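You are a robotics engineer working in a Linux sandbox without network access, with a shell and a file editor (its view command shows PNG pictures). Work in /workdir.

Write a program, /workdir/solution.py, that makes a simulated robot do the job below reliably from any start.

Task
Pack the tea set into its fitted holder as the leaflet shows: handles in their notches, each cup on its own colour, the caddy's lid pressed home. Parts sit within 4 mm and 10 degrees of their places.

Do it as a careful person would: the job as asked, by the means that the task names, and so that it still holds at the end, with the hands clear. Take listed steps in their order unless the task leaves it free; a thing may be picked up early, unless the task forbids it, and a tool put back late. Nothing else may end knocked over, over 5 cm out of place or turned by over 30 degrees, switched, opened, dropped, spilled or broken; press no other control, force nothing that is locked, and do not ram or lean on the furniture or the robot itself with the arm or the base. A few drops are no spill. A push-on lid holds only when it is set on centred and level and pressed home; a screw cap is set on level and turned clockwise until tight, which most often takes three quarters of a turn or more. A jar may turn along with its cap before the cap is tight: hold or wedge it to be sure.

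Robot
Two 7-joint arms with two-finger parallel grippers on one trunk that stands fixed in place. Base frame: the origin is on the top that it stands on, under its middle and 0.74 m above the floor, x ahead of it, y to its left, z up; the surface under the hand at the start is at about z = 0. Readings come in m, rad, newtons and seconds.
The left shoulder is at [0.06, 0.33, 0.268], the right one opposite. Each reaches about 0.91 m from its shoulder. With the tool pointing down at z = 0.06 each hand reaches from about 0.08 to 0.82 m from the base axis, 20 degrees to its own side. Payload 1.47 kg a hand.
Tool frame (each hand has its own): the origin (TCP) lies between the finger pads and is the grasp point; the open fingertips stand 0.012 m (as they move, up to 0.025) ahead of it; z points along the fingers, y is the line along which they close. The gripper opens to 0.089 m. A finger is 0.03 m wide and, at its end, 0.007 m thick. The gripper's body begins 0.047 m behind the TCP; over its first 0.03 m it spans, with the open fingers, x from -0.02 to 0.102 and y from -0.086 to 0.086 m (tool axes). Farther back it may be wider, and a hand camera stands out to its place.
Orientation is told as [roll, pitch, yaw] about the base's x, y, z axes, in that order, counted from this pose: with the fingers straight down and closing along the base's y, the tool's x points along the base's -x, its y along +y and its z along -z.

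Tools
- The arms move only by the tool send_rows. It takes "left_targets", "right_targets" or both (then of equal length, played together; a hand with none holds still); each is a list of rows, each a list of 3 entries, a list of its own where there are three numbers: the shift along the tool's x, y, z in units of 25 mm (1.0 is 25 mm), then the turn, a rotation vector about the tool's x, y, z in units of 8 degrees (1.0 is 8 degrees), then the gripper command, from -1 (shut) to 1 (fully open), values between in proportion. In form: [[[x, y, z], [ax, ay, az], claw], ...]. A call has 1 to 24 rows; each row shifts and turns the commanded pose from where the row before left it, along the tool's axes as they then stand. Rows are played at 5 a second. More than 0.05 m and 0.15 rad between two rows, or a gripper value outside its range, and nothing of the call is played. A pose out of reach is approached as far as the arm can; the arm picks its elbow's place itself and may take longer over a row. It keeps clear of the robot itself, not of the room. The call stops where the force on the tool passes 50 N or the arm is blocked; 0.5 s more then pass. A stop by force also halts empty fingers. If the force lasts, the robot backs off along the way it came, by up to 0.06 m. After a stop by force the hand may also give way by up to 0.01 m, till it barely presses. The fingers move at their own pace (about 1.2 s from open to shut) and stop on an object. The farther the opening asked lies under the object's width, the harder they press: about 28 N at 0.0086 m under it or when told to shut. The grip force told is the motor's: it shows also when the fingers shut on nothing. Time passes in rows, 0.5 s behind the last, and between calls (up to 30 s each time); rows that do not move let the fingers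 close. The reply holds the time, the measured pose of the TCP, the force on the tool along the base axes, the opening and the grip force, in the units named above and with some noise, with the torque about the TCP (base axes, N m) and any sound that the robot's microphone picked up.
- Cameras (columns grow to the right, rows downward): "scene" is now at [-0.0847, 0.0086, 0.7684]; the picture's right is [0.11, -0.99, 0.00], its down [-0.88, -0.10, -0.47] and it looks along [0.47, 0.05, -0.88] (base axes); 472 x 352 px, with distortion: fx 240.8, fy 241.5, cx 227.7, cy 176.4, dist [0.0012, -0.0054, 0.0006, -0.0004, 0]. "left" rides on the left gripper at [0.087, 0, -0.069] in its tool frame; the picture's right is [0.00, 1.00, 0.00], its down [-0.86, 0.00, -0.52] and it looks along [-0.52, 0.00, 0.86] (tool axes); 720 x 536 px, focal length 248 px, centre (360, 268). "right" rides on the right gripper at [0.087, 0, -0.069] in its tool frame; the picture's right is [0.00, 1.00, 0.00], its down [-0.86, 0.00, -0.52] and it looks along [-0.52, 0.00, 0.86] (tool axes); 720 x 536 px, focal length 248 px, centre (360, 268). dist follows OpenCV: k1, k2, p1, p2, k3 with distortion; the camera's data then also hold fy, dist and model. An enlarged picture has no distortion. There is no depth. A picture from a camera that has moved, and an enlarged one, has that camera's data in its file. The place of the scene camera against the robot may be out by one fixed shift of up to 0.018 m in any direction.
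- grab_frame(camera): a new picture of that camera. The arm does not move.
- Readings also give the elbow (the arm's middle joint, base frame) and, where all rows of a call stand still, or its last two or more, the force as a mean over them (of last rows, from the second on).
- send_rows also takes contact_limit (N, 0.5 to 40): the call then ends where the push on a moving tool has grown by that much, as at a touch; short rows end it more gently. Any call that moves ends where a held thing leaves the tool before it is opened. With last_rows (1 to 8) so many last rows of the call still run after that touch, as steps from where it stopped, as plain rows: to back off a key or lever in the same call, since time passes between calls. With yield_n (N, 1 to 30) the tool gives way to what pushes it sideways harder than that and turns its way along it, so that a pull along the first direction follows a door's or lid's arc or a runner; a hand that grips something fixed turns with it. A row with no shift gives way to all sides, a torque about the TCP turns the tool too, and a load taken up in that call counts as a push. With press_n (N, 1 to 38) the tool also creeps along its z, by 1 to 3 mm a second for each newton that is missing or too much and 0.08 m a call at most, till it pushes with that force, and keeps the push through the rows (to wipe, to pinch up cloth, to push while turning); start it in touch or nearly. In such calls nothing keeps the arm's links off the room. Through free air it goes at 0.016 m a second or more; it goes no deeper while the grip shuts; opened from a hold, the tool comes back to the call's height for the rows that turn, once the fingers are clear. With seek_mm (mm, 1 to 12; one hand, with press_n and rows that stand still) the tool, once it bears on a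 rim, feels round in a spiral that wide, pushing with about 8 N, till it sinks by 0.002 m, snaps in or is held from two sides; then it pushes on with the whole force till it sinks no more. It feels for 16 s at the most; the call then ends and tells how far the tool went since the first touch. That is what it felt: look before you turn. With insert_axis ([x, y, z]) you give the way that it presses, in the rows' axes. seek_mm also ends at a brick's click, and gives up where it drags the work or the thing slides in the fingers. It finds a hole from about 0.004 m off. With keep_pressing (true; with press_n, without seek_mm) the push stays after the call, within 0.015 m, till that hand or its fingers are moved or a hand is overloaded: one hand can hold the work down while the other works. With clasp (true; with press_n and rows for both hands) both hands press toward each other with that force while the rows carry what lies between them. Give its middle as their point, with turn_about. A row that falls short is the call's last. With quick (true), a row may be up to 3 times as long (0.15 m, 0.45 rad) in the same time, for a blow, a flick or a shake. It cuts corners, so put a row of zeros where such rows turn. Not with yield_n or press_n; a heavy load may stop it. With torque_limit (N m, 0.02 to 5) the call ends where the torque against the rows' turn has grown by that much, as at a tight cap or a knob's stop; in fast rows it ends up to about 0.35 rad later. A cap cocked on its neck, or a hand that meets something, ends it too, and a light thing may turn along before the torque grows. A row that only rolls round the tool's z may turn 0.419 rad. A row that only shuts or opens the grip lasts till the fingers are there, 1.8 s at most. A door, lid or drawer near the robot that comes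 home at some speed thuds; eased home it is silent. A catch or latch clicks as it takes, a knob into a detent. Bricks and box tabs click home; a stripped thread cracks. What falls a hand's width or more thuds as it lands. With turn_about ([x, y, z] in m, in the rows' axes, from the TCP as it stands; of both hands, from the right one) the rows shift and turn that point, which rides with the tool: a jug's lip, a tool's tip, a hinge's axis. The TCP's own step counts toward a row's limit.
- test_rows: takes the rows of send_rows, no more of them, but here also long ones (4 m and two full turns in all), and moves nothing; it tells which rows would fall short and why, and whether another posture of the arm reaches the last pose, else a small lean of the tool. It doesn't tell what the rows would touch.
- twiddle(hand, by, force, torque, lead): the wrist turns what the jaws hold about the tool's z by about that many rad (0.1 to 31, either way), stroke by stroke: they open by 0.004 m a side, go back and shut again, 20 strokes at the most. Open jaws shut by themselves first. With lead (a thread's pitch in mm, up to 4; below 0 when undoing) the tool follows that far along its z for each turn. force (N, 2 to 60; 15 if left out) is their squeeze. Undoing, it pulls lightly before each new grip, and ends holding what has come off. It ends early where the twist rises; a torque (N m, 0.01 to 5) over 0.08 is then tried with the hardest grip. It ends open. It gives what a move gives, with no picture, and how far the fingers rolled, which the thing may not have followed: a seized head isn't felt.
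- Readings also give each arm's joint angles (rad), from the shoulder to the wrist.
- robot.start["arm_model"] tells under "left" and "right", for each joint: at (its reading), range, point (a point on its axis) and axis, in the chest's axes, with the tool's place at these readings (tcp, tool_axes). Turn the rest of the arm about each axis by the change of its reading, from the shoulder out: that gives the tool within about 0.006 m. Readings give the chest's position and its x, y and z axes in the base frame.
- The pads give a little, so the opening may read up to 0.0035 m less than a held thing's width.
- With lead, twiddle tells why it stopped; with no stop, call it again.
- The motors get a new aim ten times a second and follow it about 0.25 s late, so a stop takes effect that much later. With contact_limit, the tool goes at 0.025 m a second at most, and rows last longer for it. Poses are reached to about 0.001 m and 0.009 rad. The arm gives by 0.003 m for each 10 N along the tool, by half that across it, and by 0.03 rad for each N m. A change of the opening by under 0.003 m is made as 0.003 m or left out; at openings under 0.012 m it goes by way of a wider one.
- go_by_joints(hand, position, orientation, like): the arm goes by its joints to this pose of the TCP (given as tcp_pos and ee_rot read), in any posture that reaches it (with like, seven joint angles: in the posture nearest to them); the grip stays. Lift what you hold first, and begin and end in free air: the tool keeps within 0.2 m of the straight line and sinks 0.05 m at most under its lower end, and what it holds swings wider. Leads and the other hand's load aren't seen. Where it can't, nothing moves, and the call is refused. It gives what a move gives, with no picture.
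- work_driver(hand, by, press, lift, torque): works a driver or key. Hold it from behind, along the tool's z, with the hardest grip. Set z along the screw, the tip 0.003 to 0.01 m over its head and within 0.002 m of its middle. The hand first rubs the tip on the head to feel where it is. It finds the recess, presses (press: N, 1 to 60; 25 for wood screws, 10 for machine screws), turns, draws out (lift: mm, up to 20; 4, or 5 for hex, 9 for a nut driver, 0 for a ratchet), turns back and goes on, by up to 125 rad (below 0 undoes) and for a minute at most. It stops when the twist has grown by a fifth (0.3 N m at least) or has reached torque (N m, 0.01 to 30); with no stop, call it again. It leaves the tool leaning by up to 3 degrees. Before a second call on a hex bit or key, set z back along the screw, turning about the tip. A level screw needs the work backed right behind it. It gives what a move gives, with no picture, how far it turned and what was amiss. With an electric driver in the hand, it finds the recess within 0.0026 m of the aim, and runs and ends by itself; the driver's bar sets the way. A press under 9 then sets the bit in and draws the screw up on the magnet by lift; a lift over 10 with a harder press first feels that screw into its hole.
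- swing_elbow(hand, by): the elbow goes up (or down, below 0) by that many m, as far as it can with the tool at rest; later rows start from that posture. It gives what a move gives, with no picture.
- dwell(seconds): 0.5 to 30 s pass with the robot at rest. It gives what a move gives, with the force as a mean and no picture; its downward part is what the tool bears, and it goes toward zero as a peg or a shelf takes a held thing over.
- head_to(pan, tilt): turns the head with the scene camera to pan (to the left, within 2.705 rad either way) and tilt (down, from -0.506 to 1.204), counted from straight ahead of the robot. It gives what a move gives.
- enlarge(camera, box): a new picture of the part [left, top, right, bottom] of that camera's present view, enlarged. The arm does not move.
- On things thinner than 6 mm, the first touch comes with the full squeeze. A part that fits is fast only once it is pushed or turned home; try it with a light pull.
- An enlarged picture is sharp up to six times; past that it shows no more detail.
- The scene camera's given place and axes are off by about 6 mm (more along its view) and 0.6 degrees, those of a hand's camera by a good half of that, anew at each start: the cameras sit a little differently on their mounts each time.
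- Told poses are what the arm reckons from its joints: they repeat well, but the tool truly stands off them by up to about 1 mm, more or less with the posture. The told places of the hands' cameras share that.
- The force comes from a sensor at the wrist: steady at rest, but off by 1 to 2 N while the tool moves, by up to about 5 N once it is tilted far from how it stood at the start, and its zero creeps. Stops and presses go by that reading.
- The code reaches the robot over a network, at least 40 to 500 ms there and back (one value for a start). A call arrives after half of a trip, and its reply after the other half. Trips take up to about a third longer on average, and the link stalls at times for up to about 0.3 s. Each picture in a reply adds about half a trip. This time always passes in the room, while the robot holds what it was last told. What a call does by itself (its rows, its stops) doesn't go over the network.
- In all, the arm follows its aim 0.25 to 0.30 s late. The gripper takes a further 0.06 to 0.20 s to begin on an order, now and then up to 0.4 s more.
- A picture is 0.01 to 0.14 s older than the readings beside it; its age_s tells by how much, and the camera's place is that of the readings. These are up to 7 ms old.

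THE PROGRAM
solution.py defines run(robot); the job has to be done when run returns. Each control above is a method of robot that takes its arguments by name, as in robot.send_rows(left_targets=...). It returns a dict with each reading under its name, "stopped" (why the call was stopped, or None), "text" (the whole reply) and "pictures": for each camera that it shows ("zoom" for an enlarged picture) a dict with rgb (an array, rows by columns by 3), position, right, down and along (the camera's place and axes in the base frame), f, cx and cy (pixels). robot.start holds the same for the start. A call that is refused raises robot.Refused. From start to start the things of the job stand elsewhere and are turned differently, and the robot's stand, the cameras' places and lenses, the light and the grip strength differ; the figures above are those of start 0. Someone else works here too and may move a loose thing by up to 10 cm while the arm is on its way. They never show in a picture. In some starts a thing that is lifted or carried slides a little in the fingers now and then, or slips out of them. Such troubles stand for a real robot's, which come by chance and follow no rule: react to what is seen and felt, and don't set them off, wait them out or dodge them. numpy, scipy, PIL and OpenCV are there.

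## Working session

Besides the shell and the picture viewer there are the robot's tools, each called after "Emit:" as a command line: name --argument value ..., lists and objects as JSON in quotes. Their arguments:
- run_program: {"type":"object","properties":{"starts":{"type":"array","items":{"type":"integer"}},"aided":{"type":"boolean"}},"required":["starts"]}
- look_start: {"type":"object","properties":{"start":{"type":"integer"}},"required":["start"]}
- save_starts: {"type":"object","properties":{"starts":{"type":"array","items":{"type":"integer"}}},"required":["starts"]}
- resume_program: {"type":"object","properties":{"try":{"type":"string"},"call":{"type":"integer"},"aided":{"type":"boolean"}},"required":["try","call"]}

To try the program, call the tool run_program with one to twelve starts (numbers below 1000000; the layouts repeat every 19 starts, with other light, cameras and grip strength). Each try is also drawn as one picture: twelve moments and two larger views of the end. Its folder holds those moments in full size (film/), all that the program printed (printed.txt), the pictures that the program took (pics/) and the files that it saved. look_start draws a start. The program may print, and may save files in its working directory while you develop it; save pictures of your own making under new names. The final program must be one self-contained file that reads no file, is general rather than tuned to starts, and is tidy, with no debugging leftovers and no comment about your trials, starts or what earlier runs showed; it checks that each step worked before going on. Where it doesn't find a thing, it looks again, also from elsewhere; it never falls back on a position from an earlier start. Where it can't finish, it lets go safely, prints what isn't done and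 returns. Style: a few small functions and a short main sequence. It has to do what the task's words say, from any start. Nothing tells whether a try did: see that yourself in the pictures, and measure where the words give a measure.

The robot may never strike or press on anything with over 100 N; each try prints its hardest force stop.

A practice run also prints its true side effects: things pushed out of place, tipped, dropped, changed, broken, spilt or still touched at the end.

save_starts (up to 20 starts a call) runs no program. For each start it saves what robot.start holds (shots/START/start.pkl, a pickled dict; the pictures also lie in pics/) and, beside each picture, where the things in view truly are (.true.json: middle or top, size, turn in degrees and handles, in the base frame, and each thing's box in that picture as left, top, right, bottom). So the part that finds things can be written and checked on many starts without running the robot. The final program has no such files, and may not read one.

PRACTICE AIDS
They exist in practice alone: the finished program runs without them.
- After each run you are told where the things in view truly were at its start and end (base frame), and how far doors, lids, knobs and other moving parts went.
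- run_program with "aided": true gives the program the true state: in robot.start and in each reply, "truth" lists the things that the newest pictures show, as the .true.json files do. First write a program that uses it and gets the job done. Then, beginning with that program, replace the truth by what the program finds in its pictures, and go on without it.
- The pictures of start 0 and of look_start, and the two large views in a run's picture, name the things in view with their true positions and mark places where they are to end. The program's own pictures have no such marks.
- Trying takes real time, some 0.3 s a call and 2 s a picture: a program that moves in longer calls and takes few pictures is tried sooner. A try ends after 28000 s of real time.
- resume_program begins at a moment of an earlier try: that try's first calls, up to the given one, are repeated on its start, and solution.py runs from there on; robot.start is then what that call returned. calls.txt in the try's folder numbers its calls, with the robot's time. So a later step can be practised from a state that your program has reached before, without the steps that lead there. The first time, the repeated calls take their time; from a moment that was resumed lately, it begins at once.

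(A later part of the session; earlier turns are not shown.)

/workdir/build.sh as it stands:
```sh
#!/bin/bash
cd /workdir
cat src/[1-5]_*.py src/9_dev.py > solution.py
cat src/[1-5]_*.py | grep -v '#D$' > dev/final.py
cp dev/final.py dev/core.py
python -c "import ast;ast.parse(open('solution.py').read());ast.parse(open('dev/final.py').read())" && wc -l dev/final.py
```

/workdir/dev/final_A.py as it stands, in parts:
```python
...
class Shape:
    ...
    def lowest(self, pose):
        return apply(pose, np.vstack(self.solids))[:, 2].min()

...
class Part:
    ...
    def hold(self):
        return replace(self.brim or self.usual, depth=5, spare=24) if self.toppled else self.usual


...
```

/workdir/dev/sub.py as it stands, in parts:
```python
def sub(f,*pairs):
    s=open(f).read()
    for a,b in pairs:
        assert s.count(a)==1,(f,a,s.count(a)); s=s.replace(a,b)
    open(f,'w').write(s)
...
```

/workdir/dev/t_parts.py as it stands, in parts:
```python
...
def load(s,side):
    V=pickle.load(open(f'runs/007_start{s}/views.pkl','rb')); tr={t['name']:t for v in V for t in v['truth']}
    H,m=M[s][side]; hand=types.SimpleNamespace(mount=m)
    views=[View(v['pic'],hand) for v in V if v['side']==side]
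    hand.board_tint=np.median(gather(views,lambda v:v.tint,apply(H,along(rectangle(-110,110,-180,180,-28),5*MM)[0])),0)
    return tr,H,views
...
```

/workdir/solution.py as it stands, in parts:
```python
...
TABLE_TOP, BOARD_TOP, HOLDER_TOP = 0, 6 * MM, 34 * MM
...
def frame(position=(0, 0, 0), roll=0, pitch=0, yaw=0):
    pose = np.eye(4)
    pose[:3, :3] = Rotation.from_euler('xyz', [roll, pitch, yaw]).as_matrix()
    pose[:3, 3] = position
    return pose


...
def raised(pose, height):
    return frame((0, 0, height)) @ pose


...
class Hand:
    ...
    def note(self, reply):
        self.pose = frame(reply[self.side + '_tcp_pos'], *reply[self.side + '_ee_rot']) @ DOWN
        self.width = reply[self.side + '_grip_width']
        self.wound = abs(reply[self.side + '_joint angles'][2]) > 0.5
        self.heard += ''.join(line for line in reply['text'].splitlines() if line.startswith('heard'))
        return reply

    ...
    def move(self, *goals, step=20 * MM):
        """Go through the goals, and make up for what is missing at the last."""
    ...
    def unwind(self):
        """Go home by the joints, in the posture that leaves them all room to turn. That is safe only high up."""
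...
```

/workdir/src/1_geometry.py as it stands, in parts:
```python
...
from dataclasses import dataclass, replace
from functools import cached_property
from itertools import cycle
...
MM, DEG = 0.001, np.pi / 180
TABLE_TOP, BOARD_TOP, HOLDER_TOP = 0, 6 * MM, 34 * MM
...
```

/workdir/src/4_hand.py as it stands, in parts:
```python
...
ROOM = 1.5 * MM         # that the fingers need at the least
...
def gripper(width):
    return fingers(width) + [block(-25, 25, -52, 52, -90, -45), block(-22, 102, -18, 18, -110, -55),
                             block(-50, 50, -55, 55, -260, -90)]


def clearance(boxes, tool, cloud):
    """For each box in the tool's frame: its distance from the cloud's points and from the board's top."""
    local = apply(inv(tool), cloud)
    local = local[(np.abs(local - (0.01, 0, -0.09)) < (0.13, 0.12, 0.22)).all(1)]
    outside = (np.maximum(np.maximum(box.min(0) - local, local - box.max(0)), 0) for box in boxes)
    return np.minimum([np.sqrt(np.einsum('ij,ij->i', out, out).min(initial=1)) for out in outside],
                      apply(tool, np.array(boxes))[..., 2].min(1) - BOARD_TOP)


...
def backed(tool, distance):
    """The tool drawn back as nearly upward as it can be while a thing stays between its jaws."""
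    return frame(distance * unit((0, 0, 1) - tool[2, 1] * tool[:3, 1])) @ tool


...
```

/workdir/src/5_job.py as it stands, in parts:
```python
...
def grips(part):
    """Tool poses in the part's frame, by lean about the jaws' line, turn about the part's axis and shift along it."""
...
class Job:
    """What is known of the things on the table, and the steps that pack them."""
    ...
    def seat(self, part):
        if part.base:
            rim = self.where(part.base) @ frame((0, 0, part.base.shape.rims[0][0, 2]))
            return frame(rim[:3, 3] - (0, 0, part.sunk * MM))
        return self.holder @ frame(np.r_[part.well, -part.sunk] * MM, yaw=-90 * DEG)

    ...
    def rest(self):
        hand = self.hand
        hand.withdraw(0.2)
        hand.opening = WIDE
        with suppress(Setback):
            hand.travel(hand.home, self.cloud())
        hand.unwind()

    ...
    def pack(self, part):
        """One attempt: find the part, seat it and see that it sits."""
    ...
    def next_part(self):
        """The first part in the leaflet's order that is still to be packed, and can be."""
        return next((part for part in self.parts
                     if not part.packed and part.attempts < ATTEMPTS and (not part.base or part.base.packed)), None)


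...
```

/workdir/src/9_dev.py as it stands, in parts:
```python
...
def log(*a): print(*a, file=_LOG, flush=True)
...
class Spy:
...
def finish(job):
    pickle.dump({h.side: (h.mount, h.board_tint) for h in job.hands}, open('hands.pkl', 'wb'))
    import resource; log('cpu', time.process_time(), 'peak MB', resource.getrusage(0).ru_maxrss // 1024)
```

```bash
cd /workdir && cat src/5_job.py
```

```text
# ---------------------------------------------------------------- the job

ATTEMPTS = 8            # for each part
SLACK = 8 * MM          # by which the jaws open wider than a part to let it go

# Where to look: x, y and yaw of the left hand's views (the right hand's mirror them), and the areas to be searched.
SURVEY = [(0.37, 0.38, 180), (0.27, 0.33, 90), (0.42, 0.38, -90), (0.27, 0.16, -90), (0.29, 0.02, 0), (0.38, 0.02, 180)]
HOLDER_SPOTS = grid(0.2, 0.5, -0.25, 0.25, HOLDER_TOP, 7 * MM)
LEAFLET_SPOTS = grid(0.4, 0.7, -0.3, 0.3, TABLE_TOP, 7 * MM)


def grips(part):
    """Tool poses in the part's frame, by lean about the jaws' line, turn about the part's axis and shift along it."""
    hold, leans, turns, shifts, lengthwise = part.hold, range(-45, 46, 15), range(-90, 90, 15), [0], (0, 0, -1)
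    if part.shape is TONGS:
        turns, shifts, lengthwise = [0], range(-30, 31, 10), (1, 0, 0)
    elif part.toppled:
        leans, shifts = range(-165, 181, 15), range(0, int(hold.height) - 3, 10)
    elif part.shape.keyed:
        turns = range(-45, 46, 15)
    back = frame((0, 0, hold.depth * MM - fingertip(hold.width * MM)))
    spots = {shift: (np.multiply(shift, lengthwise) + (0, 0, hold.height)) * MM for shift in shifts}
    return {(lean, turn + half, shift): frame(spot, yaw=(turn + half) * DEG) @ DOWN @ frame(pitch=lean * DEG) @ back
            for lean in leans for turn in turns for half in (0, 180) for shift, spot in spots.items()}


def oddness(part, lean, turn, shift):
    """How far a grip is from the plainest. Teapot and pitcher have twelve flats, which hold better than their edges."""
    return (abs(lean) + abs(shift)) / 30 + part.shape.keyed * ((1 + np.cos(turn * DEG)) / 4 + (turn % 30 == 0) / 3)


def load_box(part, held):
    """The box round a held part, in the tool's frame."""
    points = apply(held, part.shape.surface)
    return block(*np.c_[points.min(0), points.max(0)].ravel() / MM)


class Job:
    """What is known of the things on the table, and the steps that pack them."""

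    def __init__(self, robot):
        self.parts, self.hands = tea_set(), [Hand(robot, 'left'), Hand(robot, 'right')]
        self.hand, self.holder, self.leaflet = self.hands[1], None, None
        self.survey_heights = cycle((0.3, 0.24))

    # What stands where

    def where(self, part):
        """A packed part's pose is kept in the holder's frame, a loose part's in the robot's."""
        return self.holder @ part.pose if part.packed else part.pose

    def seat(self, part):
        if part.base:
            rim = self.where(part.base) @ frame((0, 0, part.base.shape.rims[0][0, 2]))
            return frame(rim[:3, 3] - (0, 0, part.sunk * MM))
        return self.holder @ frame(np.r_[part.well, -part.sunk] * MM, yaw=-90 * DEG)

    def sits(self, part, pose):
        off = inv(self.seat(part)) @ pose
        return norm(off[:3, 3]) < 3.5 * MM and (norm(turn_of(off)) if part.shape.keyed else tilt_of(off)) < 8 * DEG

    def cloud(self, but=None):
        """Points on all the things whose places are known."""
        things = [(HOLDER, self.holder), (LEAFLET, self.leaflet)]
        things += [(part.shape, self.where(part)) for part in self.parts if part is not but]
        points = [apply(pose, shape.surface) for shape, pose in things if pose is not None]
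        return np.vstack([np.zeros((0, 3)), *points])

    def on_holder(self, spots, margin=0):
        return (np.abs(apply(inv(self.holder), spots))[:, :2] < np.add((0.095, 0.14), margin)).all(1)

    def in_the_open(self, spots):
        """The spots that are neither under the robot's trunk nor behind the leaflet, whose drawings look like parts."""
        spots = spots[norm(spots[:, :2], axis=1) > 0.13]
        if self.leaflet is None:
            return spots
        x, y, _ = apply(inv(self.leaflet), spots).T
        return spots[(x < 0) | (abs(y) > 0.25)]

    def rest(self):
        hand = self.hand
        hand.withdraw(0.2)
        hand.opening = WIDE
        with suppress(Setback):
            hand.travel(hand.home, self.cloud())
        hand.unwind()

    def use(self, hand):
        """Make it the working hand. The other goes home first, and so does an arm whose joints are wound up."""
        if hand is not self.hand or hand.wound:
            self.rest()
        self.hand = hand
        return hand

    # Finding things

    def view_from(self, pose, box=FAR_BOX):
        self.hand.travel(pose, self.cloud())
        return self.hand.look(box)

    def views_over_holder(self, height, box):
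        return [self.view_from(self.holder @ frame((0, 0, height), yaw=yaw * self.hand.sign * DEG) @ DOWN, box)
                for yaw in (90, -90)]

    def calibrate(self, views):
        """Find the holder in two views that face each other, and calibrate the hand's camera on it."""
        hand = self.hand
        (first, score), (second, _) = (find_rigid(HOLDER, [view], HOLDER_SPOTS, spins(80), FREE) for view in views)
        if score < SEEN or apart(first, second) > 0.04:
            raise Setback('the holder was not found')
        holder = frame((*(first + second)[:2, 3] / 2, HOLDER_TOP), yaw=np.arctan2(first[1, 0], first[0, 0]))
        hand.mount = inv(views[0].told) @ holder @ inv(first) @ views[0].camera
        self.holder = calibrate(hand, holder, views)
        self.holder = calibrate(hand, self.holder, views + self.views_over_holder(0.11, NEAR_BOX))
        board = apply(self.holder, along(rectangle(-110, 110, -180, 180, -28), 5 * MM)[0])
        hand.board_tint = np.median(gather(views, lambda view: view.tint, board), axis=0)
        log('holder', hand.side, mm(self.holder), 'mount', mm(hand.mount), '%.2f' % score)  #D

    def find_holder(self, views, blinds=()):
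        """Measure where the holder is now: it is loose."""
        packed = [apply(self.where(part), solid) for part in self.parts if part.packed for solid in part.shape.solids]
        masked = [view.without([*packed, *blinds]) for view in views]
        found = fit(HOLDER, self.holder, masked, UPRIGHT)
        if found[1] < SEEN + 0.1:
            found = max(found, find_rigid(HOLDER, views, HOLDER_SPOTS, spins(80), LEVEL), key=by_score)
        log('refit', mm(found[0]), '%.2f' % found[1])  #D
        if found[1] < SEEN:
            raise Setback('the holder was not found')
        self.holder = found[0]

    def share_wells(self, views):
        """Give each cup the well of its colour."""
        cups = [part for part in self.parts if part.shape is CUP]
        floors = [apply(self.holder, ring(4, -cups[0].sunk, *well)) for well in CUP_WELLS]
        likeness = [[gather(views, lambda view: view.likeness(cup.tints), floor).mean() for floor in floors]
                    for cup in cups]
        for cup, well in zip(cups, linear_sum_assignment(likeness, maximize=True)[1]):
            cup.well = CUP_WELLS[well]

    def assign(self, parts, found):
        """Share the sightings' places among the parts so that the scores add up to the most. Gives the parts seen."""
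        places, best = [], {}
        for part, pose, score in sorted((sighting for sighting in found if sighting[2] > SEEN), key=lambda s: -s[2]):
            middle = apply(pose, part.shape.middle)[:2]
            place = next((k for k, other in enumerate(places) if norm(middle - other) < 0.03), len(places))
            places += [middle] * (place == len(places))
            best.setdefault((parts.index(part), place), (score, pose))
        scores = [[best.get((row, place), [0])[0] for place in range(len(places))] for row in range(len(parts))]
        pairs = [pair for pair in zip(*linear_sum_assignment(scores, maximize=True)) if pair in best]
        for row, place in pairs:
            parts[row].pose = best[row, place][1]
            log('found', parts[row].name, mm(parts[row].pose), '%.2f' % best[row, place][0])  #D
        return [parts[row] for row, _ in pairs]

    def survey(self):
        """Look over the table with both hands for the holder, the leaflet and the parts that are not packed."""
        loose, found, middle_views = [part for part in self.parts if not part.packed], [], []
        height = next(self.survey_heights)
        for hand in self.hands[::-1]:
            self.use(hand).opening = WIDE
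            views = [self.view_from(frame((x, y * hand.sign, height), yaw=yaw * hand.sign * DEG) @ DOWN)
                     for x, y, yaw in SURVEY]
            if hand.board_tint is None:
                self.calibrate(views[-2:])
            else:
                self.find_holder(views[-2:])
            spots = grid(0.04, 0.6, -0.03, 0.64, 3 * MM, 2.5 * MM) * (1, hand.sign, 1)
            spots = self.in_the_open(spots[~self.on_holder(spots, 0.01)])
            found += [(part, pose, score) for part in loose for pose, score in sightings(part, views, spots)
                      if abs(part.shape.lowest(pose) - BOARD_TOP / 2) < 6 * MM]
            middle_views += views[2:]
        self.assign(loose, found)
        if self.leaflet is None:
            self.share_wells(middle_views[-2:])
        turns = [frame(yaw=yaw * DEG) for yaw in range(-30, 31, 3)]
        self.leaflet, _ = find_rigid(LEAFLET, middle_views, LEAFLET_SPOTS, turns, LEVEL)
        log('leaflet', mm(self.leaflet), _)  #D

    def plausible(self, part, pose, views):
        """Whether the pose is over the table, clear of the other parts, and not just the holder's straight edges."""
        taken = [apply(self.where(other), other.shape.middle) for other in self.parts
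                 if other is not part and other.pose is not None]
        edges = [apply(self.holder, rim[[k - 1, k]]) for rim in HOLDER.rims[:2] for k in range(4)]
        hits, seen = evidence(part.shape, pose, [view.without(edges) for view in views])
        return (part.shape.lowest(pose) > -4 * MM and hits > SEEN * seen
                and all(norm(place - apply(pose, part.shape.middle)) > 0.025 for place in taken))

    def look_round(self, part):
        """Look for a part from three sides of the place where it was last, however it may lie. Tells if it was seen."""
        near = part.pose
        hand = self.use(min(self.hands, key=lambda hand: norm(near[:2, 3] - hand.base)))
        hand.opening = WIDE
        radius, bearing = hand.polar(near)[:2]
        views = [self.view_from(hand.unpolar(max(radius, 0.24), bearing, 0.22, 0, 0, twist * DEG))
                 for twist in (-80, 0, 80)]
        x, y = near[:2, 3]
        spots = grid(x - 0.15, x + 0.15, y - 0.15, y + 0.15, 3 * MM, 2.5 * MM)
        upper, cloud = self.on_holder(spots), self.cloud(but=part)
        spots = np.vstack([spots[~upper], cloud[(cloud[:, 2] > HOLDER_TOP + 0.015) & self.on_holder(cloud)],
                           *(spots[upper] * (1, 1, 0) + (0, 0, HOLDER_TOP - sunk) for sunk in (0, 0.012))])
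        found = [(pose, score) for pose, score in sightings(part, views, self.in_the_open(spots))
                 if self.plausible(part, pose, views)]
        found += [match_resting(part, near, views), match(part, [self.seat(part)], views, LEVEL)]
        for pose, score in found: log('   seen', mm(pose), '%.2f' % score)  #D
        return self.assign([part], [(part, *sighting) for sighting in found])

    def find(self, part):
        """Look as widely as it takes: after a failure the old views are not trusted."""
        if part.attempts > 1:
            self.rest()
        if part.pose is None or part.attempts % 3 == 0:
            self.survey()
        if part.pose is None or part.attempts > 1 and not self.look_round(part):
            raise Setback('it was not found')

    # Choosing a grip

    def costs(self, part, pose, spare, approach=()):
        """For each grip that has room with the part at the pose, and at these distances before: how awkward it is."""
        cloud = np.vstack([self.cloud(but=part), apply(pose, part.shape.surface)])
        local = apply(inv(pose), cloud)
        cloud = cloud[(norm(local[:, :2], axis=1) > (part.hold.width / 2 + 5) * MM) & (norm(local, axis=1) < 0.3)]
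        boxes, costs = gripper(part.hold.width * MM + spare), {}
        for key, grip in grips(part).items():
            tool = pose @ grip
            strain = self.hand.strain(tool)
            if strain < np.inf and all(clearance(boxes, backed(tool, by), cloud).min() > ROOM for by in (0, *approach)):
                tightness = np.maximum(6 * MM / clearance(boxes, tool, cloud) - 0.4, 0).sum()
                costs[key] = strain + tightness + oddness(part, *key)
        return costs

    def plan(self, part, seat):
        """Choose a hand. Gives its grip and the part's turn in the seat for which there is room, or else None."""
        table = grips(part)
        for hand in sorted(self.hands, key=lambda hand: norm(part.pose[:2, 3] - hand.base)):
            self.use(hand)
            picks = self.costs(part, part.pose, part.hold.spare * MM, (0.015, 0.03))
            puts = self.costs(part, raised(seat, part.gap * MM), SLACK)
            pairs = [(picks[a] + puts[b] + 0.6 * part.leans.count(a[0]), a, b) for a in picks for b in puts
                     if a == b or a[0] == b[0] and not part.shape.keyed]
            tried, out_of_reach = 0, set()
            for _, a, b in sorted(pairs):
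                if a in out_of_reach or tried > 40:
                    continue
                tried += 1
                pick, put = part.pose @ table[a], seat @ table[b]
                if not hand.reaches(backed(pick, 0.06), pick):
                    out_of_reach.add(a)
                elif hand.reaches(raised(pick, 0.03), raised(put, 0.05), put):
                    log('plan', part.name, hand.side, a, b, '%.2f %.2f' % (picks[a], puts[b]), 'tries', tried)  #D
                    part.leans += (a[0],)
                    return table[a], frame(yaw=(b[1] - a[1]) * DEG)
        return None

    # Handling a part

    def pick(self, part, grip):
        """Look at the part from close by, grip it and lift it."""
        hand = self.hand
        hand.opening = (part.hold.width + part.hold.spare) * MM
        pose, score = match_resting(part, part.pose, [self.view_from(backed(part.pose @ grip, 0.06), NEAR_BOX)])
        log('close', part.name, mm(pose), 'moved', mm(inv(part.pose) @ pose), '%.2f' % score)  #D
        if score < SEEN or apart(pose, part.pose) > 9 * MM:
            raise Setback('it is not where it was')
        part.pose = pose
        hand.move(backed(pose @ grip, 0.045))
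        if hand.feel(pose @ grip) > 3 * MM:
            raise Setback('the fingers met something')
        hand.grip(0)
        if not hand.holds or abs(hand.width - part.hold.width * MM) > 4.5 * MM and not part.toppled:
            raise Setback('the grip missed it')
        hand.gripped = hand.held = inv(hand.pose) @ pose
        hand.move(raised(hand.pose, 15 * MM), step=8 * MM)
        self.measure(part)

    def measure(self, part):
        """See how the part sits in the hand. Gives the view."""
        hand = self.hand
        view = hand.look(NEAR_BOX)
        pose, score = match_held(part, hand.pose @ hand.gripped, view, hand.pose)
        log('held', part.name, mm(inv(hand.pose) @ pose), 'slid', mm(inv(hand.held) @ inv(hand.pose) @ pose), '%.2f' % score)  #D
        if not hand.holds or score < SEEN / 2:
            raise Setback('it is not in the hand as it should be')
        hand.held = inv(hand.pose) @ pose
        if tilt_of(inv(hand.gripped) @ hand.held) > 20 * DEG:
            raise Setback('it has swung in the hand')
        return view

    def line_up(self, part, spin):
        """Carry the part over its seat, and look at both till they agree."""
        hand = self.hand
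        for _ in range(4):
            hover = raised(self.seat(part) @ spin @ inv(hand.held), part.sunk * MM + MARGIN)
            if apart(hand.pose, hover) > 8 * MM:
                hand.travel(hover, self.cloud(but=part), load_box(part, hand.held))
            else:
                hand.move(hover)
            view = self.measure(part)
            self.find_holder([view], [apply(hand.pose @ hand.held, solid) for solid in part.shape.solids])
            off = inv(raised(self.seat(part) @ spin, part.sunk * MM + MARGIN)) @ hand.pose @ hand.held
            log('hover', mm(self.holder), 'off', mm(off))  #D
            if norm(off[:3, 3]) < 2 * MM and norm(turn_of(off)) < 3 * DEG:
                return

    def put(self, part, spin):
        """Lower the part into its seat by touch. If it keeps catching on the rim, feel round for the seat."""
        hand = self.hand
        for attempt in range(3):
            self.line_up(part, spin)
            seated = self.seat(part) @ spin @ inv(hand.held)
            deep_enough = seated[2, 3] + (part.sunk / 2 if part.gap else 3) * MM
            hand.move(raised(seated, (part.sunk + 5) * MM))
            hand.feel(raised(seated, (part.gap or -4) * MM))
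            if attempt == 2 and not part.shape.keyed and hand.pose[2, 3] > deep_enough:
                hand.play([hand.pose] * 2, press_n=6, seek_mm=4, insert_axis=(-hand.pose[2, :3]).tolist())
            log('lowered', part.name, mm(inv(self.seat(part) @ spin) @ hand.pose @ hand.held))  #D
            if hand.pose[2, 3] < deep_enough or not hand.holds:
                return
            hand.move(raised(seated, part.sunk * MM + MARGIN), step=8 * MM)
        raise Setback('it does not go into its seat')

    def stand_up(self, part):
        """Hold the part over the freest spot of the table, as upright as there is room for."""
        hand, cloud = self.hand, self.cloud(but=part)
        spots = grid(0.28, 0.45, 0.1, 0.45, BOARD_TOP, 0.02) * (1, hand.sign, 1)
        spot = max(spots, key=lambda spot: norm(cloud[::10, :2] - spot[:2], axis=1).min())
        bearing, choices = hand.polar(frame(spot))[1], []
        for lean in np.arange(-60, 61, 5) * DEG:
            for twist in np.arange(-150, 151, 30) * DEG:
                tool = hand.unpolar(0, bearing, 0, 0, lean, twist)
                pose = tool @ hand.held
                tool = frame(spot - (*pose[:2, 3], part.shape.lowest(pose))) @ tool
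                if clearance(gripper(hand.width + SLACK), tool, cloud).min() > ROOM:
                    choices.append((raised(tool, MARGIN), tilt_of(pose) + abs(twist) / 30))
        for tool, _ in sorted(choices, key=by_score):
            if hand.reaches(raised(hand.pose, 0.03), raised(tool, 0.03), raised(tool, -MARGIN)):
                log('stand up', mm(tool), 'part', mm(tool @ hand.held))  #D
                return hand.travel(tool, cloud, load_box(part, hand.held))

    def set_down(self, part):
        """Stand the part on the table, if it is still in the hand."""
        hand = self.hand
        hand.grip(0)
        if hand.holds:
            with suppress(Setback):
                self.stand_up(part)
            hand.feel(raised(hand.pose, -4 * MM - part.shape.lowest(hand.pose @ hand.held)))

    def let_go(self, part):
        hand = self.hand
        if hand.held is not None:
            part.pose, hand.held = hand.pose @ hand.held, None
        if hand.holds:
            hand.grip(max(hand.width, part.hold.width * MM) + SLACK)
        hand.rise(0.05)

    def make_room(self, part):
        """Set the part's nearest loose neighbour aside."""
        loose = [other for other in self.parts if other is not part and not other.packed and other.pose is not None]
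        nearest = min(loose, key=lambda other: apart(other.pose, part.pose), default=None)
        if nearest and apart(nearest.pose, part.pose) < 0.1:
            self.carry(nearest, aside=True)

    def carry(self, part, aside=False):
        """Take the part to its seat or, if no one grip serves at both ends, to a better place on the table."""
        direct = not (aside or part.toppled) and self.plan(part, self.seat(part))
        plan = direct or self.plan(part, part.pose)
        if not plan:
            if not aside:
                self.make_room(part)
            raise Setback('no grip has room')
        grip, spin = plan
        try:
            self.pick(part, grip)
            if not direct:
                raise Setback(f'the {part.name} had to be set down elsewhere first')
            self.put(part, spin)
        except Exception:
            if self.hand.held is not None:
                self.set_down(part)
            raise
        finally:
            self.let_go(part)

    def seen_in_seat(self, part, views):
        """The part's pose if the views show it in its seat, or else None."""
        seat = self.seat(part)
        pose, score = match(part, [seat], [view.without(floor=seat[2, 3] + part.sunk * MM) for view in views], LEVEL)
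        log('check', part.name, mm(inv(seat) @ pose), '%.2f' % score)  #D
        return pose if score > SEEN and self.sits(part, pose) else None

    def press(self, lid):
        """Push the lid home with the shut fingertips on its middle, till it snaps."""
        hand = self.hand
        top = self.seat(lid)[:3, 3] + (0, 0, lid.shape.surface[:, 2].max() + fingertip(0))
        tool = hand.unpolar(*hand.polar(frame(top))[:3], 0, 0, hand.polar(hand.pose)[5])
        hand.grip(0)
        for _ in range(2):
            hand.move(raised(tool, 0.05), raised(tool, 0.015))
            hand.feel(raised(tool, -4 * MM))
            hand.play([hand.pose] * 15, press_n=38)
            hand.rise(0.035)
            if any('snap' in either.heard for either in self.hands):
                return
        raise Setback('it does not snap home')

    def pack(self, part):
        """One attempt: find the part, seat it and see that it sits."""
        part.attempts += 1
        self.find(part)
        pose = part.pose
        if part.shape is CADDY_LID or not self.sits(part, pose):
            self.carry(part)
            pose = self.seen_in_seat(part, [self.hand.look(NEAR_BOX)])
        if pose is None:
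            raise Setback('it does not sit in its seat')
        if part.shape is CADDY_LID:
            self.press(part)
        part.pose, part.packed = inv(self.holder) @ (pose if part.shape is CADDY else self.seat(part)), True

    def inspect(self):
        """Look over the holder once more, for any part on top that has left its seat since it was packed."""
        self.use(self.hand).opening = WIDE
        views = self.views_over_holder(0.17, NEAR_BOX)
        self.find_holder(views)
        for part in self.parts:
            on_top = part.packed and all(other.base is not part for other in self.parts)
            if on_top and self.seen_in_seat(part, views) is None:
                part.pose, part.packed = self.where(part), False

    def next_part(self):
        """The first part in the leaflet's order that is still to be packed, and can be."""
        return next((part for part in self.parts
                     if not part.packed and part.attempts < ATTEMPTS and (not part.base or part.base.packed)), None)


def run(robot):
    robot = Spy(robot)  #D
    job = Job(robot)
    for hand in job.hands:
        hand.unwind()
    while part := job.next_part():
        try:
            job.pack(part)
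            if not job.next_part():
                job.inspect()
        except (Setback, robot.Refused) as setback:
            print(f'{part.name}: {setback}')
            log('SETBACK', part.name, setback)  #D
    job.rest()
    left = [part.name for part in job.parts if not part.packed]
    print('Not packed: ' + ', '.join(left) if left else 'The tea set is packed.')
    finish(job)  #D
```

```bash
cd /workdir && ls; ls runs 2>/dev/null | tail -30; cat H; cat L; cat dev/hook_reach.py; cat dev/t_moved.py; cat dev/t_plan.py
```

```text
H
L
build.sh
dev
pics
runs
shots
solution.py
src
src_bak_025
src_old
start0
view
025_start72
025_start73
026_start72
026_start80
026_start81
026_start82
026_start83
027_start1001
027_start1002
027_start1003
027_start1004
027_start1005
028_start1006
028_start1007
028_start1008
028_start1009
028_start1010
029_start1011
029_start1012
029_start1013
029_start1014
029_start1015
030_start1016
030_start1017
030_start1018
030_start1019
031_start1016
031_start1017
032_start1016
033_start1017
#!/bin/bash
grep -n -v "^   " runs/$1*/log.txt | cut -c1-150 | sed -n "${2:-1},${3:-400}p"
#!/bin/bash
# L run from-pattern count : full log lines
grep -n -m1 -A${3:-40} -- "$2" runs/$1*/log.txt | sed -e 's/the force on the tool changed by as much as was asked; the commanded pose now lies on the line of the rows[^.]*/TOUCH/' -e "s/{'contact_limit': \([0-9]*\)}/c\1/" -e 's/ {} / /' -e 's/ None / /' | cut -c1-${4:-230}

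def run(robot):
    import pickle, glob, re
    st = pickle.load(open(sorted(glob.glob('/workdir/shots/*/start.pkl'))[0], 'rb'))
    class R:
        start = st; Refused = robot.Refused
        def __getattr__(s, n): return getattr(robot, n)
    job = Job(R())
    r = robot.dwell(seconds=0.5)
    for h in job.hands: h.note(r)
    def unmm(s):
        v=[float(x) for x in s.replace('|',' ').strip('[] ').split()]; return frame(np.array(v[:3])*MM,*(np.array(v[3:])*DEG))
    job.holder = unmm('[320.9 79.9 34.2 | -0.0 -0.0 0.3]'); part = job.parts[1]; part.pose = unmm('[193.3 280.1 5.5 | -11.9 10.3 130.1]')
    t = grips(part)
    for hand in job.hands:
        job.hand = hand
        picks = job.costs(part, part.pose, SPARE)
        for a in sorted(picks, key=picks.get)[:19 if hand.side == 'left' else 8]:
            pick = part.pose @ t[a]; path = [hand.pose]
            for goal in (backed(pick, 0.06), pick): path += hand.way(path[-1], goal, 0.15, 0.8)
            text = robot.test_rows(**hand.targets(path[1:][:24]))['text']
            log(hand.side, a, len(path) - 1, text[:420].replace('\n', ' '))
"""Move each part at random as the other person might, and see whether the planner finds a grip."""
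import sys,os,collections; sys.path.insert(0,'dev')
from t_plan import *
import core
rng=np.random.default_rng(int(sys.argv[1])); runs={}
for d in sorted(glob.glob('runs/*')):
    if os.path.exists(d+'/log.txt'):
        L=open(d+'/log.txt').read().split('\n'); k=[i for i,l in enumerate(L) if l.startswith('leaflet')]
        if k and sum(l.startswith('found') for l in L[:k[0]])==12 and '025_start72' not in d: runs[int(d.split('start')[1])%19]=(d[5:],k[0]+1)
n=0; bad=collections.Counter()
for lay,(run,upto) in sorted(runs.items()):
    job,P=job_from(run,upto); yh=job.holder[1,3]; job.board=frame((.35,yh,BOARD_TOP))
    for part in job.parts:
        home=part.pose
        for _ in range(int(sys.argv[2])):
            for _ in range(50):
                a,r=rng.uniform(0,6.28),rng.uniform(.04,.1); x,y=home[:2,3]+r*np.array([np.cos(a),np.sin(a)])
                z=BOARD_TOP if abs(x-.35)<.165 and abs(y-yh)<.41 else 0
                part.pose=frame((x,y,z+rng.normal(0,.0004)),yaw=np.arctan2(home[1,0],home[0,0])+rng.normal(0,.2))
                pts=apply(part.pose,part.shape.surface); cl=job.cloud(but=part)
                from scipy.spatial import cKDTree
                if cKDTree(cl).query(pts[::5])[0].min()>.006 and not job.on_holder(pts).any() and all(norm(pts[:,:2]-h.base,axis=1).min()>.066 for h in job.hands) and norm(pts[:,:2],axis=1).min()>.07: break
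            else: continue
            job.hand=hand=min(job.hands,key=lambda h:norm(part.pose[:2,3]-h.base)); n+=1
            picks=job.costs(part,part.pose,part.hold.spare*MM,(.015,.03)); why=None
            if not len(job.in_the_open(part.pose[None,:3,3])): why='not searched'
            elif not picks: why='no room'
            else:
                k=min(picks,key=picks.get); w=hand.polar(part.pose@grips(part)[k]@frame((0,0,-.2)))[0]
                if w<.17: why='wrist %.3f %s'%(w,k)
            if why: bad[part.name,why[:5]]+=1; print(lay,part.name,mm(part.pose),why,flush=True)
        part.pose,part.packed=inv(job.holder)@job.seat(part),True
print(len(runs),'layouts',n,'moves',sum(bad.values()),dict(bad))
import sys,re; sys.path.insert(0,'dev')
from replay import *
import core
def job_from(run, upto):
    st=pickle.load(open(sorted(glob.glob('shots/*/start.pkl'))[0],'rb'))
    rob=types.SimpleNamespace(start=st)
    job=Job(rob); P={p.name:p for p in job.parts}
    for l in open(glob.glob('runs/'+run+'*')[0]+'/log.txt').read().split('\n')[:upto]:
        m=re.match(r'(found|holder|leaflet|check) ?(.*?) ?(\[.*?\])',l)
        if not m: continue
        T=unmm(m[3])
        if m[1]=='holder': job.holder=T
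        elif m[1]=='leaflet': job.leaflet=T
        elif m[1]=='found': P[m[2]].pose=T
        else: p=P[m[2]]; p.pose,p.packed=inv(job.holder)@job.seat(p),True
    return job,P
if __name__=='__main__':
    job,P=job_from(sys.argv[1],int(sys.argv[2])); part=P[sys.argv[3]]
    for hand in job.hands:
        job.hand=hand
        picks,puts=job.costs(part,part.pose,SPARE),job.costs(part,raised(job.seat(part),part.gap*MM),SLACK)
        print(hand.side,len(picks),len(puts))
        t=grips(part)
        for a in sorted(picks,key=picks.get):
            tool=part.pose@t[a]
            print('  ',a,'%.2f'%picks[a],'put %.2f'%puts[a] if a in puts else '-', mm(tool),'twist %.0f wrist %.3f'%(hand.polar(tool)[5]/DEG,hand.polar(tool@frame((0,0,-.2)))[0]))
```

```bash
cd /workdir && ./H 030_start1017 1 140; ls runs/030_start1017 runs/033_start1017; cat runs/033_start1017/log.txt | cut -c1-260 | head -60
```

```text
runs/030_start1017:
calls.txt
film
film.png
pics
printed.txt
solution.py

runs/033_start1017:
calls.txt
film
film.png
printed.txt
solution.pygrep: runs/030_start1017*/log.txt: No such file or directory
cat: runs/033_start1017/log.txt: No such file or directory
```

```bash
cd /workdir && cat runs/030_start1017/printed.txt; cat runs/030_start1017/calls.txt | cut -c1-140 | sed -n 95,135p; ls runs/031_start1017 runs/031_start1016 runs/032_start1016; cat runs/032_start1016/log.txt | cut -c1-260 | head -40
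```

```text
sieve: the grip missed it
sieve: no grip has room
sieve: the fingers met something
sieve: no grip has room
sieve: no grip has room
sieve: the fingers met something
sieve: the arm fell short
sieve: the fingers met something
Not packed: sieve
95 264.6 s send_rows
96 264.8 s enlarge
97 271.1 s send_rows
98 272.4 s send_rows
99 272.5 s enlarge
100 274.3 s send_rows
101 276.8 s send_rows
102 278.0 s send_rows
103 279.9 s send_rows
104 280.0 s enlarge
105 281.3 s send_rows
106 287.4 s send_rows
107 288.3 s send_rows
108 289.3 s go_by_joints
109 291.0 s test_rows
110 291.1 s test_rows
111 295.4 s send_rows
112 295.5 s enlarge
113 297.0 s send_rows
114 300.6 s send_rows
115 302.7 s send_rows
116 304.3 s send_rows
117 306.6 s send_rows
118 311.3 s send_rows
119 312.2 s send_rows
120 313.7 s go_by_joints
121 317.6 s send_rows
122 317.7 s enlarge
123 321.1 s send_rows
124 321.2 s enlarge
125 324.6 s send_rows
126 324.8 s enlarge
127 340.6 s send_rows
128 343.9 s send_rows
129 344.8 s send_rows
130 345.7 s go_by_joints
131 347.8 s test_rows
132 347.9 s test_rows
133 348.0 s test_rows
134 348.2 s test_rows
135 348.3 s test_rows
runs/031_start1016:
calls.txt
film
film.png
hands.pkl
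log.txt
pics
printed.txt
solution.py
views.pkl

runs/031_start1017:
calls.txt
film
film.png
hands.pkl
log.txt
pics
printed.txt
solution.py
views.pkl

runs/032_start1016:
calls.txt
film
film.png
printed.txt
solution.pycat: runs/032_start1016/log.txt: No such file or directory
```

```bash
cd /workdir && cat runs/033_start1017/printed.txt | cut -c1-300 | head -60; echo ----; cat runs/032_start1016/printed.txt | cut -c1-400 | head -40; echo ---; cat runs/031_start1016/log.txt | grep -n -i "press\|snap" | cut -c1-420; tail -30 runs/033_start1017/solution.py
```

```text
None
time_s: 559.3
left_tcp_pos: [0.1352, 0.2622, 0.0378]
left_ee_rot: [0.012, -0.267, 2.354]
left_contact_force: [0.4, -0.3, -0.2]
left_ft_torque: [0.06, 0.06, 0.0]
left_grip_width: 0.068
left_finger_force: 0.1
left_joint angles: [1.497, -1.967, -1.56, 3.156, -1.333, 2.149, 0.834]
left_elbow: [0.0931, 0.604, 0.155]
left hand out of reach, approached as far as the arm can: row 12 (row 12: the arm would meet the robot's body; short by 0.004 m and 0.0 rad)
right_tcp_pos: [0.3198, -0.48, 0.3305]
right_ee_rot: [0.002, 0.0, 3.14]
right_contact_force: [0.2, -0.1, 0.0]
right_ft_torque: [0.02, 0.03, 0.01]
right_grip_width: 0.0887
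right_finger_force: 0.1
right_joint angles: [-0.531, -0.611, 0.005, 2.293, 0.002, 1.459, -0.525]
right_elbow: [-0.048, -0.2661, 0.5381]
left joints allow a turn about the tool's z of: [0.175, 0.0]
----
stopped in row 15 (right hand): the force on the tool passed its limit at 55 N (the readings are from after the stop); the commanded pose is now the measured one
time_s: 463.9
right_tcp_pos: [0.3721, -0.022, 0.1031]
right_ee_rot: [0.004, -0.002, -2.096]
right_contact_force: [-1.8, -0.3, 3.5]
right_mean force: [-9.25, -8.4, 33.74]
right_ft_torque: [-0.04, -0.05, -0.01]
right_grip_width: 0.0
right_finger_force: 22.0
right_joint angles: [0.143, 0.108, 0.641, 2.33, -0.103, 0.728, -0.188]
right_elbow: [0.128, -0.2891, 0.555]
right joints allow a turn about the tool's z of: [3.316, -3.491]
heard: snap
stops so far: 1, the hardest at 55 N
stopped in row 15 (right hand): the force on the tool passed its limit at 55 N (the readings are from after the stop); the commanded pose is now the measured one
---
254:   rows right 15 {'press_n': 38} [370.7 -22.4 102.4 | 0.1 -0.1 -119.6] off [1.7 0.3 2.0 | -0.2 0.0 0.5] w 0.0 [ -9.6 -11.   37.5] None 431.9 heard: snap
def run(robot):
    print(robot.start.get('stopped'))
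    print('\n'.join(l for l in robot.start['text'].split('\n') if not l.startswith(('chest', 'head', 'truth')))[:1500])
```

View /workdir/runs/030_start1017/film.png

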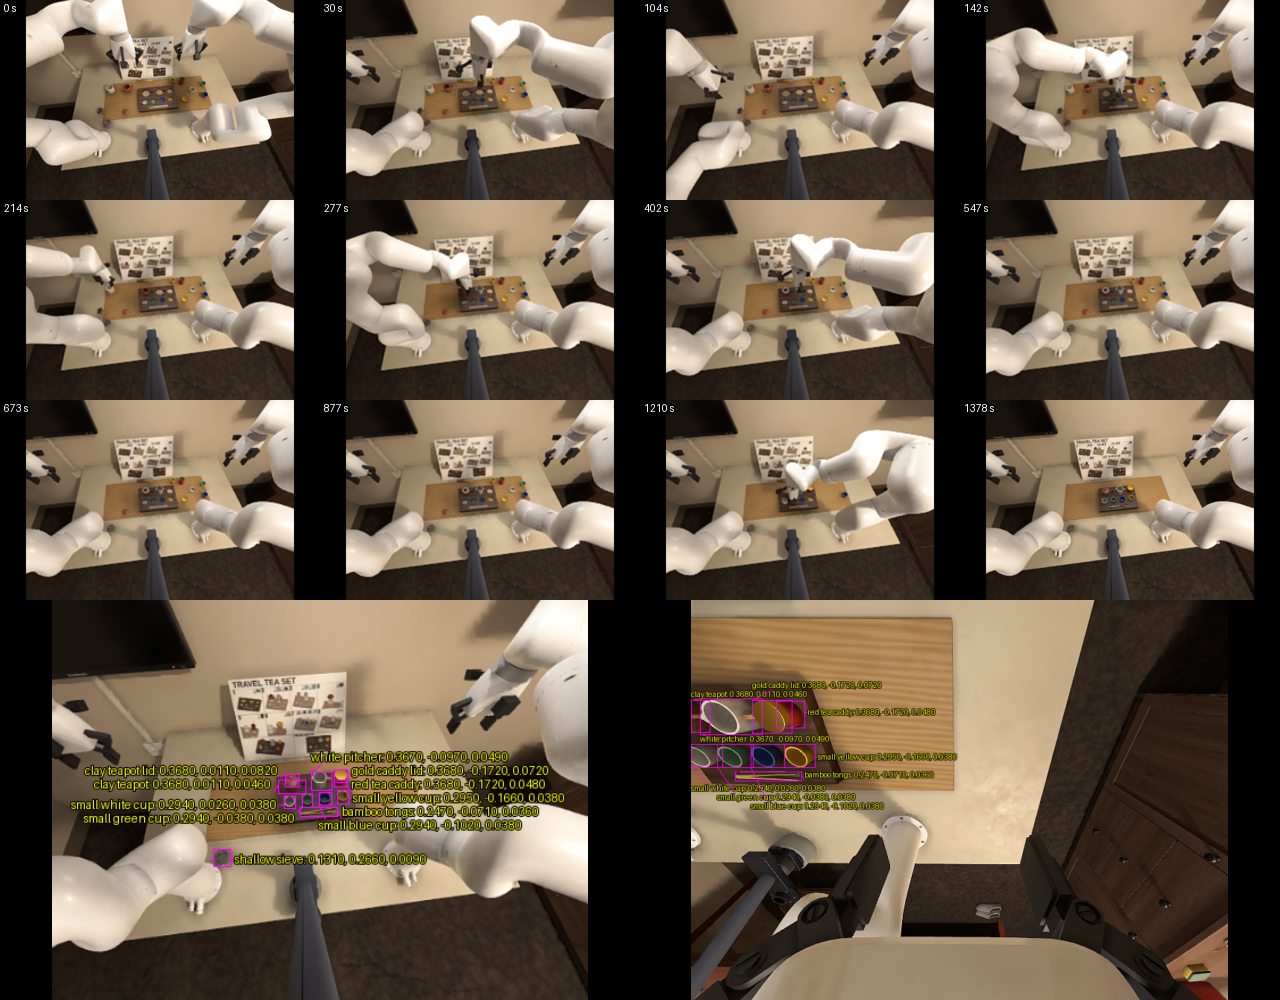

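```bash
cd /workdir && cp -r src src_A && cat dev/sub.py && python - <<'E'
import sys; sys.path.insert(0,'dev')
from sub import *
sub('src/4_hand.py','''def clearance(boxes, tool, cloud):
    """For each box in the tool's frame: its distance from the cloud's points and from the board's top."""''','''def clearance(boxes, tool, cloud, floor=BOARD_TOP):
    """For each box in the tool's frame: its distance from the cloud's points and from the floor."""''')
sub('src/4_hand.py','''.min(1) - BOARD_TOP)''','''.min(1) - floor)''')
sub('src/5_job.py','''        boxes, costs = gripper(part.hold.width * MM + spare), {}
        for key, grip in grips(part).items():
            tool = pose @ grip
            strain = self.hand.strain(tool)
            if strain < np.inf and all(clearance(boxes, backed(tool, by), cloud).min() > ROOM for by in (0, *approach)):
                tightness = np.maximum(6 * MM / clearance(boxes, tool, cloud) - 0.4, 0).sum()
''','''        floor, costs = np.clip(part.shape.lowest(pose), TABLE_TOP, BOARD_TOP), {}
        room_at = partial(clearance, gripper(part.hold.width * MM + spare), cloud=cloud, floor=floor)
        for key, grip in grips(part).items():
            tool = pose @ grip
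            strain = self.hand.strain(tool)
            if strain < np.inf and all(room_at(backed(tool, by)).min() > ROOM for by in (0, *approach)):
                tightness = np.maximum(6 * MM / room_at(tool) - 0.4, 0).sum()
''')
sub('src/1_geometry.py','import cached_property','import cached_property, partial')
sub('src/5_job.py','(abs(y) > 0.25)','(abs(y) > 0.23)')
E
./build.sh && nproc && (for s in 1 2 3; do timeout 550 python dev/t_moved.py $s 2 > /tmp/mc$s.txt 2>&1 & done; wait; tail -n 30 /tmp/mc?.txt); cp dev/final_A.py solution.py
```

```text
def sub(f,*pairs):
    s=open(f).read()
    for a,b in pairs:
        assert s.count(a)==1,(f,a,s.count(a)); s=s.replace(a,b)
    open(f,'w').write(s)
def between(f,a,b,new):
    s=open(f).read(); i=s.index(a); j=s.index(b,i) if b else len(s); open(f,'w').write(s[:i]+new+s[j:])
1154 dev/final.py
2
==> /tmp/mc1.txt <==
0 tongs [514.4 -93.2 6.2 | 0.0 0.0 -90.8] no room
1 sieve [157.9 326.6 -0.5 | 0.0 0.0 9.5] wrist 0.154 (-15, 165, 0)
1 tongs [432.2 -44.5 5.9 | 0.0 0.0 -86.2] no room
3 tongs [438.7 80.7 6.7 | 0.0 0.0 84.4] no room
4 tongs [517.0 -70.1 0.3 | 0.0 0.0 -88.4] no room
6 tongs [443.1 -49.4 5.9 | 0.0 0.0 -89.3] no room
7 teapot [569.7 326.3 0.3 | 0.0 0.0 104.9] not searched
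7 teapot lid [166.8 310.4 0.3 | 0.0 0.0 10.9] wrist 0.165 (-15, 165, 0)
7 tongs [357.2 -86.8 6.1 | 0.0 0.0 -0.4] no room
8 green cup [535.2 -259.2 0.6 | 0.0 0.0 -3.0] not searched
8 tongs [511.3 -36.9 5.8 | 0.0 0.0 -97.9] no room
11 sieve [165.2 308.8 -0.1 | 0.0 0.0 6.8] wrist 0.163 (-15, 165, 0)
13 teapot lid [155.8 372.1 0.2 | 0.0 0.0 -9.2] wrist 0.161 (-15, 210, 0)
14 tongs [438.0 -114.0 5.6 | 0.0 0.0 -92.3] no room
15 tongs [558.4 -16.7 0.1 | 0.0 0.0 78.9] not searched
16 sieve [102.9 417.9 0.2 | 0.0 0.0 -11.1] wrist 0.154 (-15, 255, 0)
18 tongs [512.6 -27.7 6.0 | 0.0 0.0 -83.9] no room
19 layouts 456 moves 17 {('tongs', 'no ro'): 9, ('sieve', 'wrist'): 3, ('teapot', 'not s'): 1, ('teapot lid', 'wrist'): 2, ('green cup', 'not s'): 1, ('tongs', 'not s'): 1}

==> /tmp/mc2.txt <==
0 tongs [567.6 -89.6 0.4 | 0.0 0.0 -82.6] not searched
0 tongs [568.2 -48.4 0.3 | 0.0 0.0 -80.3] not searched
4 tongs [516.3 -154.7 0.2 | 0.0 0.0 -85.5] no room
6 sieve [152.9 345.7 0.2 | 0.0 0.0 -6.3] wrist 0.150 (-15, 195, 0)
6 caddy lid [582.2 -256.7 -0.2 | 0.0 0.0 -18.7] not searched
6 tongs [440.4 36.7 6.2 | 0.0 0.0 -94.3] no room
7 teapot [565.5 326.1 0.2 | 0.0 0.0 109.9] not searched
7 yellow cup [582.8 -5.3 0.5 | 0.0 0.0 4.3] not searched
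8 sieve [149.2 374.0 0.6 | 0.0 0.0 -5.7] wrist 0.156 (-15, 210, 0)
10 sieve [142.4 271.1 0.3 | 0.0 0.0 -3.9] wrist 0.158 (-15, 150, 0)
13 sieve [141.4 263.9 0.6 | 0.0 0.0 0.1] wrist 0.161 (-15, 135, 0)
14 caddy lid [182.5 -268.7 -0.2 | 0.0 0.0 5.7] no room
15 sieve [134.3 262.8 -0.1 | 0.0 0.0 1.8] wrist 0.156 (-15, 135, 0)
19 layouts 456 moves 13 {('tongs', 'not s'): 2, ('tongs', 'no ro'): 2, ('sieve', 'wrist'): 5, ('caddy lid', 'not s'): 1, ('teapot', 'not s'): 1, ('yellow cup', 'not s'): 1, ('caddy lid', 'no ro'): 1}

==> /tmp/mc3.txt <==
2 tongs [440.7 66.2 5.8 | 0.0 0.0 -84.7] no room
3 tongs [435.1 201.0 6.2 | 0.0 0.0 103.7] no room
4 tongs [431.4 -159.4 6.2 | 0.0 0.0 -87.1] no room
6 sieve [137.1 253.2 0.0 | 0.0 0.0 -6.9] wrist 0.165 (-15, 135, 0)
7 yellow cup [583.5 -3.3 0.0 | 0.0 0.0 -17.4] not searched
10 sieve [109.7 236.5 0.2 | 0.0 0.0 -9.9] wrist 0.162 (-15, 135, 0)
11 sieve [157.8 330.7 0.0 | 0.0 0.0 18.1] wrist 0.154 (-15, 165, 0)
11 tongs [517.8 84.1 0.6 | 0.0 0.0 -93.0] no room
13 sieve [156.0 298.2 -0.1 | 0.0 0.0 13.9] wrist 0.157 (-15, 150, 0)
15 sieve [158.9 302.4 0.4 | 0.0 0.0 6.7] wrist 0.159 (-15, 165, 0)
16 caddy lid [553.1 -155.8 -0.5 | 0.0 0.0 1.9] not searched
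18 sieve [156.0 325.7 0.1 | 0.0 0.0 12.6] wrist 0.152 (-15, 165, 0)
19 layouts 456 moves 12 {('tongs', 'no ro'): 4, ('sieve', 'wrist'): 6, ('yellow cup', 'not s'): 1, ('caddy lid', 'not s'): 1}Traceback (most recent call last):
  File "<stdin>", line 3, in <module>
  File "/workdir/dev/sub.py", line 3, in sub
    for a,b in pairs:
        ^^^
ValueError: too many values to unpack (expected 2)
```

```bash
cd /workdir && python - <<'E'
import sys; sys.path.insert(0,'dev')
from sub import *
sub('src/4_hand.py',('''def clearance(boxes, tool, cloud):
    """For each box in the tool's frame: its distance from the cloud's points and from the board's top."""''','''def clearance(boxes, tool, cloud, floor=BOARD_TOP):
    """For each box in the tool's frame: its distance from the cloud's points and from the floor."""'''),
('''.min(1) - BOARD_TOP)''','''.min(1) - floor)'''))
sub('src/5_job.py',('''        boxes, costs = gripper(part.hold.width * MM + spare), {}
        for key, grip in grips(part).items():
            tool = pose @ grip
            strain = self.hand.strain(tool)
            if strain < np.inf and all(clearance(boxes, backed(tool, by), cloud).min() > ROOM for by in (0, *approach)):
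                tightness = np.maximum(6 * MM / clearance(boxes, tool, cloud) - 0.4, 0).sum()
''','''        floor, costs = np.clip(part.shape.lowest(pose), TABLE_TOP, BOARD_TOP), {}
        room_at = partial(clearance, gripper(part.hold.width * MM + spare), cloud=cloud, floor=floor)
        for key, grip in grips(part).items():
            tool = pose @ grip
            strain = self.hand.strain(tool)
            if strain < np.inf and all(room_at(backed(tool, by)).min() > ROOM for by in (0, *approach)):
                tightness = np.maximum(6 * MM / room_at(tool) - 0.4, 0).sum()
'''),('(abs(y) > 0.25)','(abs(y) > 0.23)'))
sub('src/1_geometry.py',('import cached_property','import cached_property, partial'))
E
./build.sh && cp dev/final_A.py solution.py && (for s in 1 2; do timeout 550 python dev/t_moved.py $s 2 > /tmp/mc$s.txt 2>&1 & done; wait; tail -n 30 /tmp/mc[12].txt)
```

```text
1155 dev/final.py
==> /tmp/mc1.txt <==
0 tongs [514.4 -93.2 6.2 | 0.0 0.0 -90.8] no room
1 tongs [432.2 -44.5 5.9 | 0.0 0.0 -86.2] no room
3 tongs [438.7 80.7 6.7 | 0.0 0.0 84.4] no room
4 tongs [517.0 -70.1 0.3 | 0.0 0.0 -88.4] no room
6 tongs [443.1 -49.4 5.9 | 0.0 0.0 -89.3] no room
7 teapot lid [166.8 310.4 0.3 | 0.0 0.0 10.9] wrist 0.165 (-15, 165, 0)
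7 tongs [357.2 -86.8 6.1 | 0.0 0.0 -0.4] no room
8 tongs [511.3 -36.9 5.8 | 0.0 0.0 -97.9] no room
13 teapot lid [155.8 372.1 0.2 | 0.0 0.0 -9.2] wrist 0.161 (-15, 210, 0)
14 tongs [438.0 -114.0 5.6 | 0.0 0.0 -92.3] no room
15 tongs [558.4 -16.7 0.1 | 0.0 0.0 78.9] not searched
18 tongs [512.6 -27.7 6.0 | 0.0 0.0 -83.9] no room
19 layouts 456 moves 12 {('tongs', 'no ro'): 9, ('teapot lid', 'wrist'): 2, ('tongs', 'not s'): 1}

==> /tmp/mc2.txt <==
0 tongs [567.6 -89.6 0.4 | 0.0 0.0 -82.6] not searched
0 tongs [568.2 -48.4 0.3 | 0.0 0.0 -80.3] not searched
4 tongs [516.3 -154.7 0.2 | 0.0 0.0 -85.5] no room
6 tongs [440.4 36.7 6.2 | 0.0 0.0 -94.3] no room
7 yellow cup [582.8 -5.3 0.5 | 0.0 0.0 4.3] not searched
19 layouts 456 moves 5 {('tongs', 'not s'): 2, ('tongs', 'no ro'): 2, ('yellow cup', 'not s'): 1}
```

```bash
cd /workdir && python - <<'E'
import sys; sys.path.insert(0,'dev')
from sub import *
sub('src/5_job.py',('on its middle, till it snaps.','on its middle, harder each time, till it snaps.'),
('''        for _ in range(2):
            hand.move(raised(tool, 0.05), raised(tool, 0.015))''','''        for force in (22, 30, 38, 38):
            hand.move(raised(tool, 0.05), raised(tool, 0.015))'''),
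('[hand.pose] * 15, press_n=38)','[hand.pose] * 12, press_n=force)'))
E
cat > dev/hook_resume.py <<'E'

PACKED, UPTO = 3, 5
def run(robot):
    import pickle, glob
    st = pickle.load(open(sorted(glob.glob('/workdir/shots/*/start.pkl'))[0], 'rb'))
    robot = Spy(robot); robot.start = st
    job = Job(robot)
    r = robot.dwell(seconds=0.5)
    for h in job.hands: h.note(r)
    job.holder = frame((0.32, -0.07, HOLDER_TOP))
    for p in job.parts[:PACKED]: p.pose, p.packed = inv(job.holder) @ job.seat(p), True
    for hand in job.hands: hand.unwind()
    while (part := job.next_part()) and job.parts.index(part) < UPTO:
        try:
            job.pack(part)
        except (Setback, robot.Refused) as setback:
            print(f'{part.name}: {setback}'); log('SETBACK', part.name, setback)
    job.rest()
    print([p.name for p in job.parts if p.packed]); finish(job)
E
./build.sh && cat dev/hook_resume.py >> solution.py
```

```text
1155 dev/final.py
```

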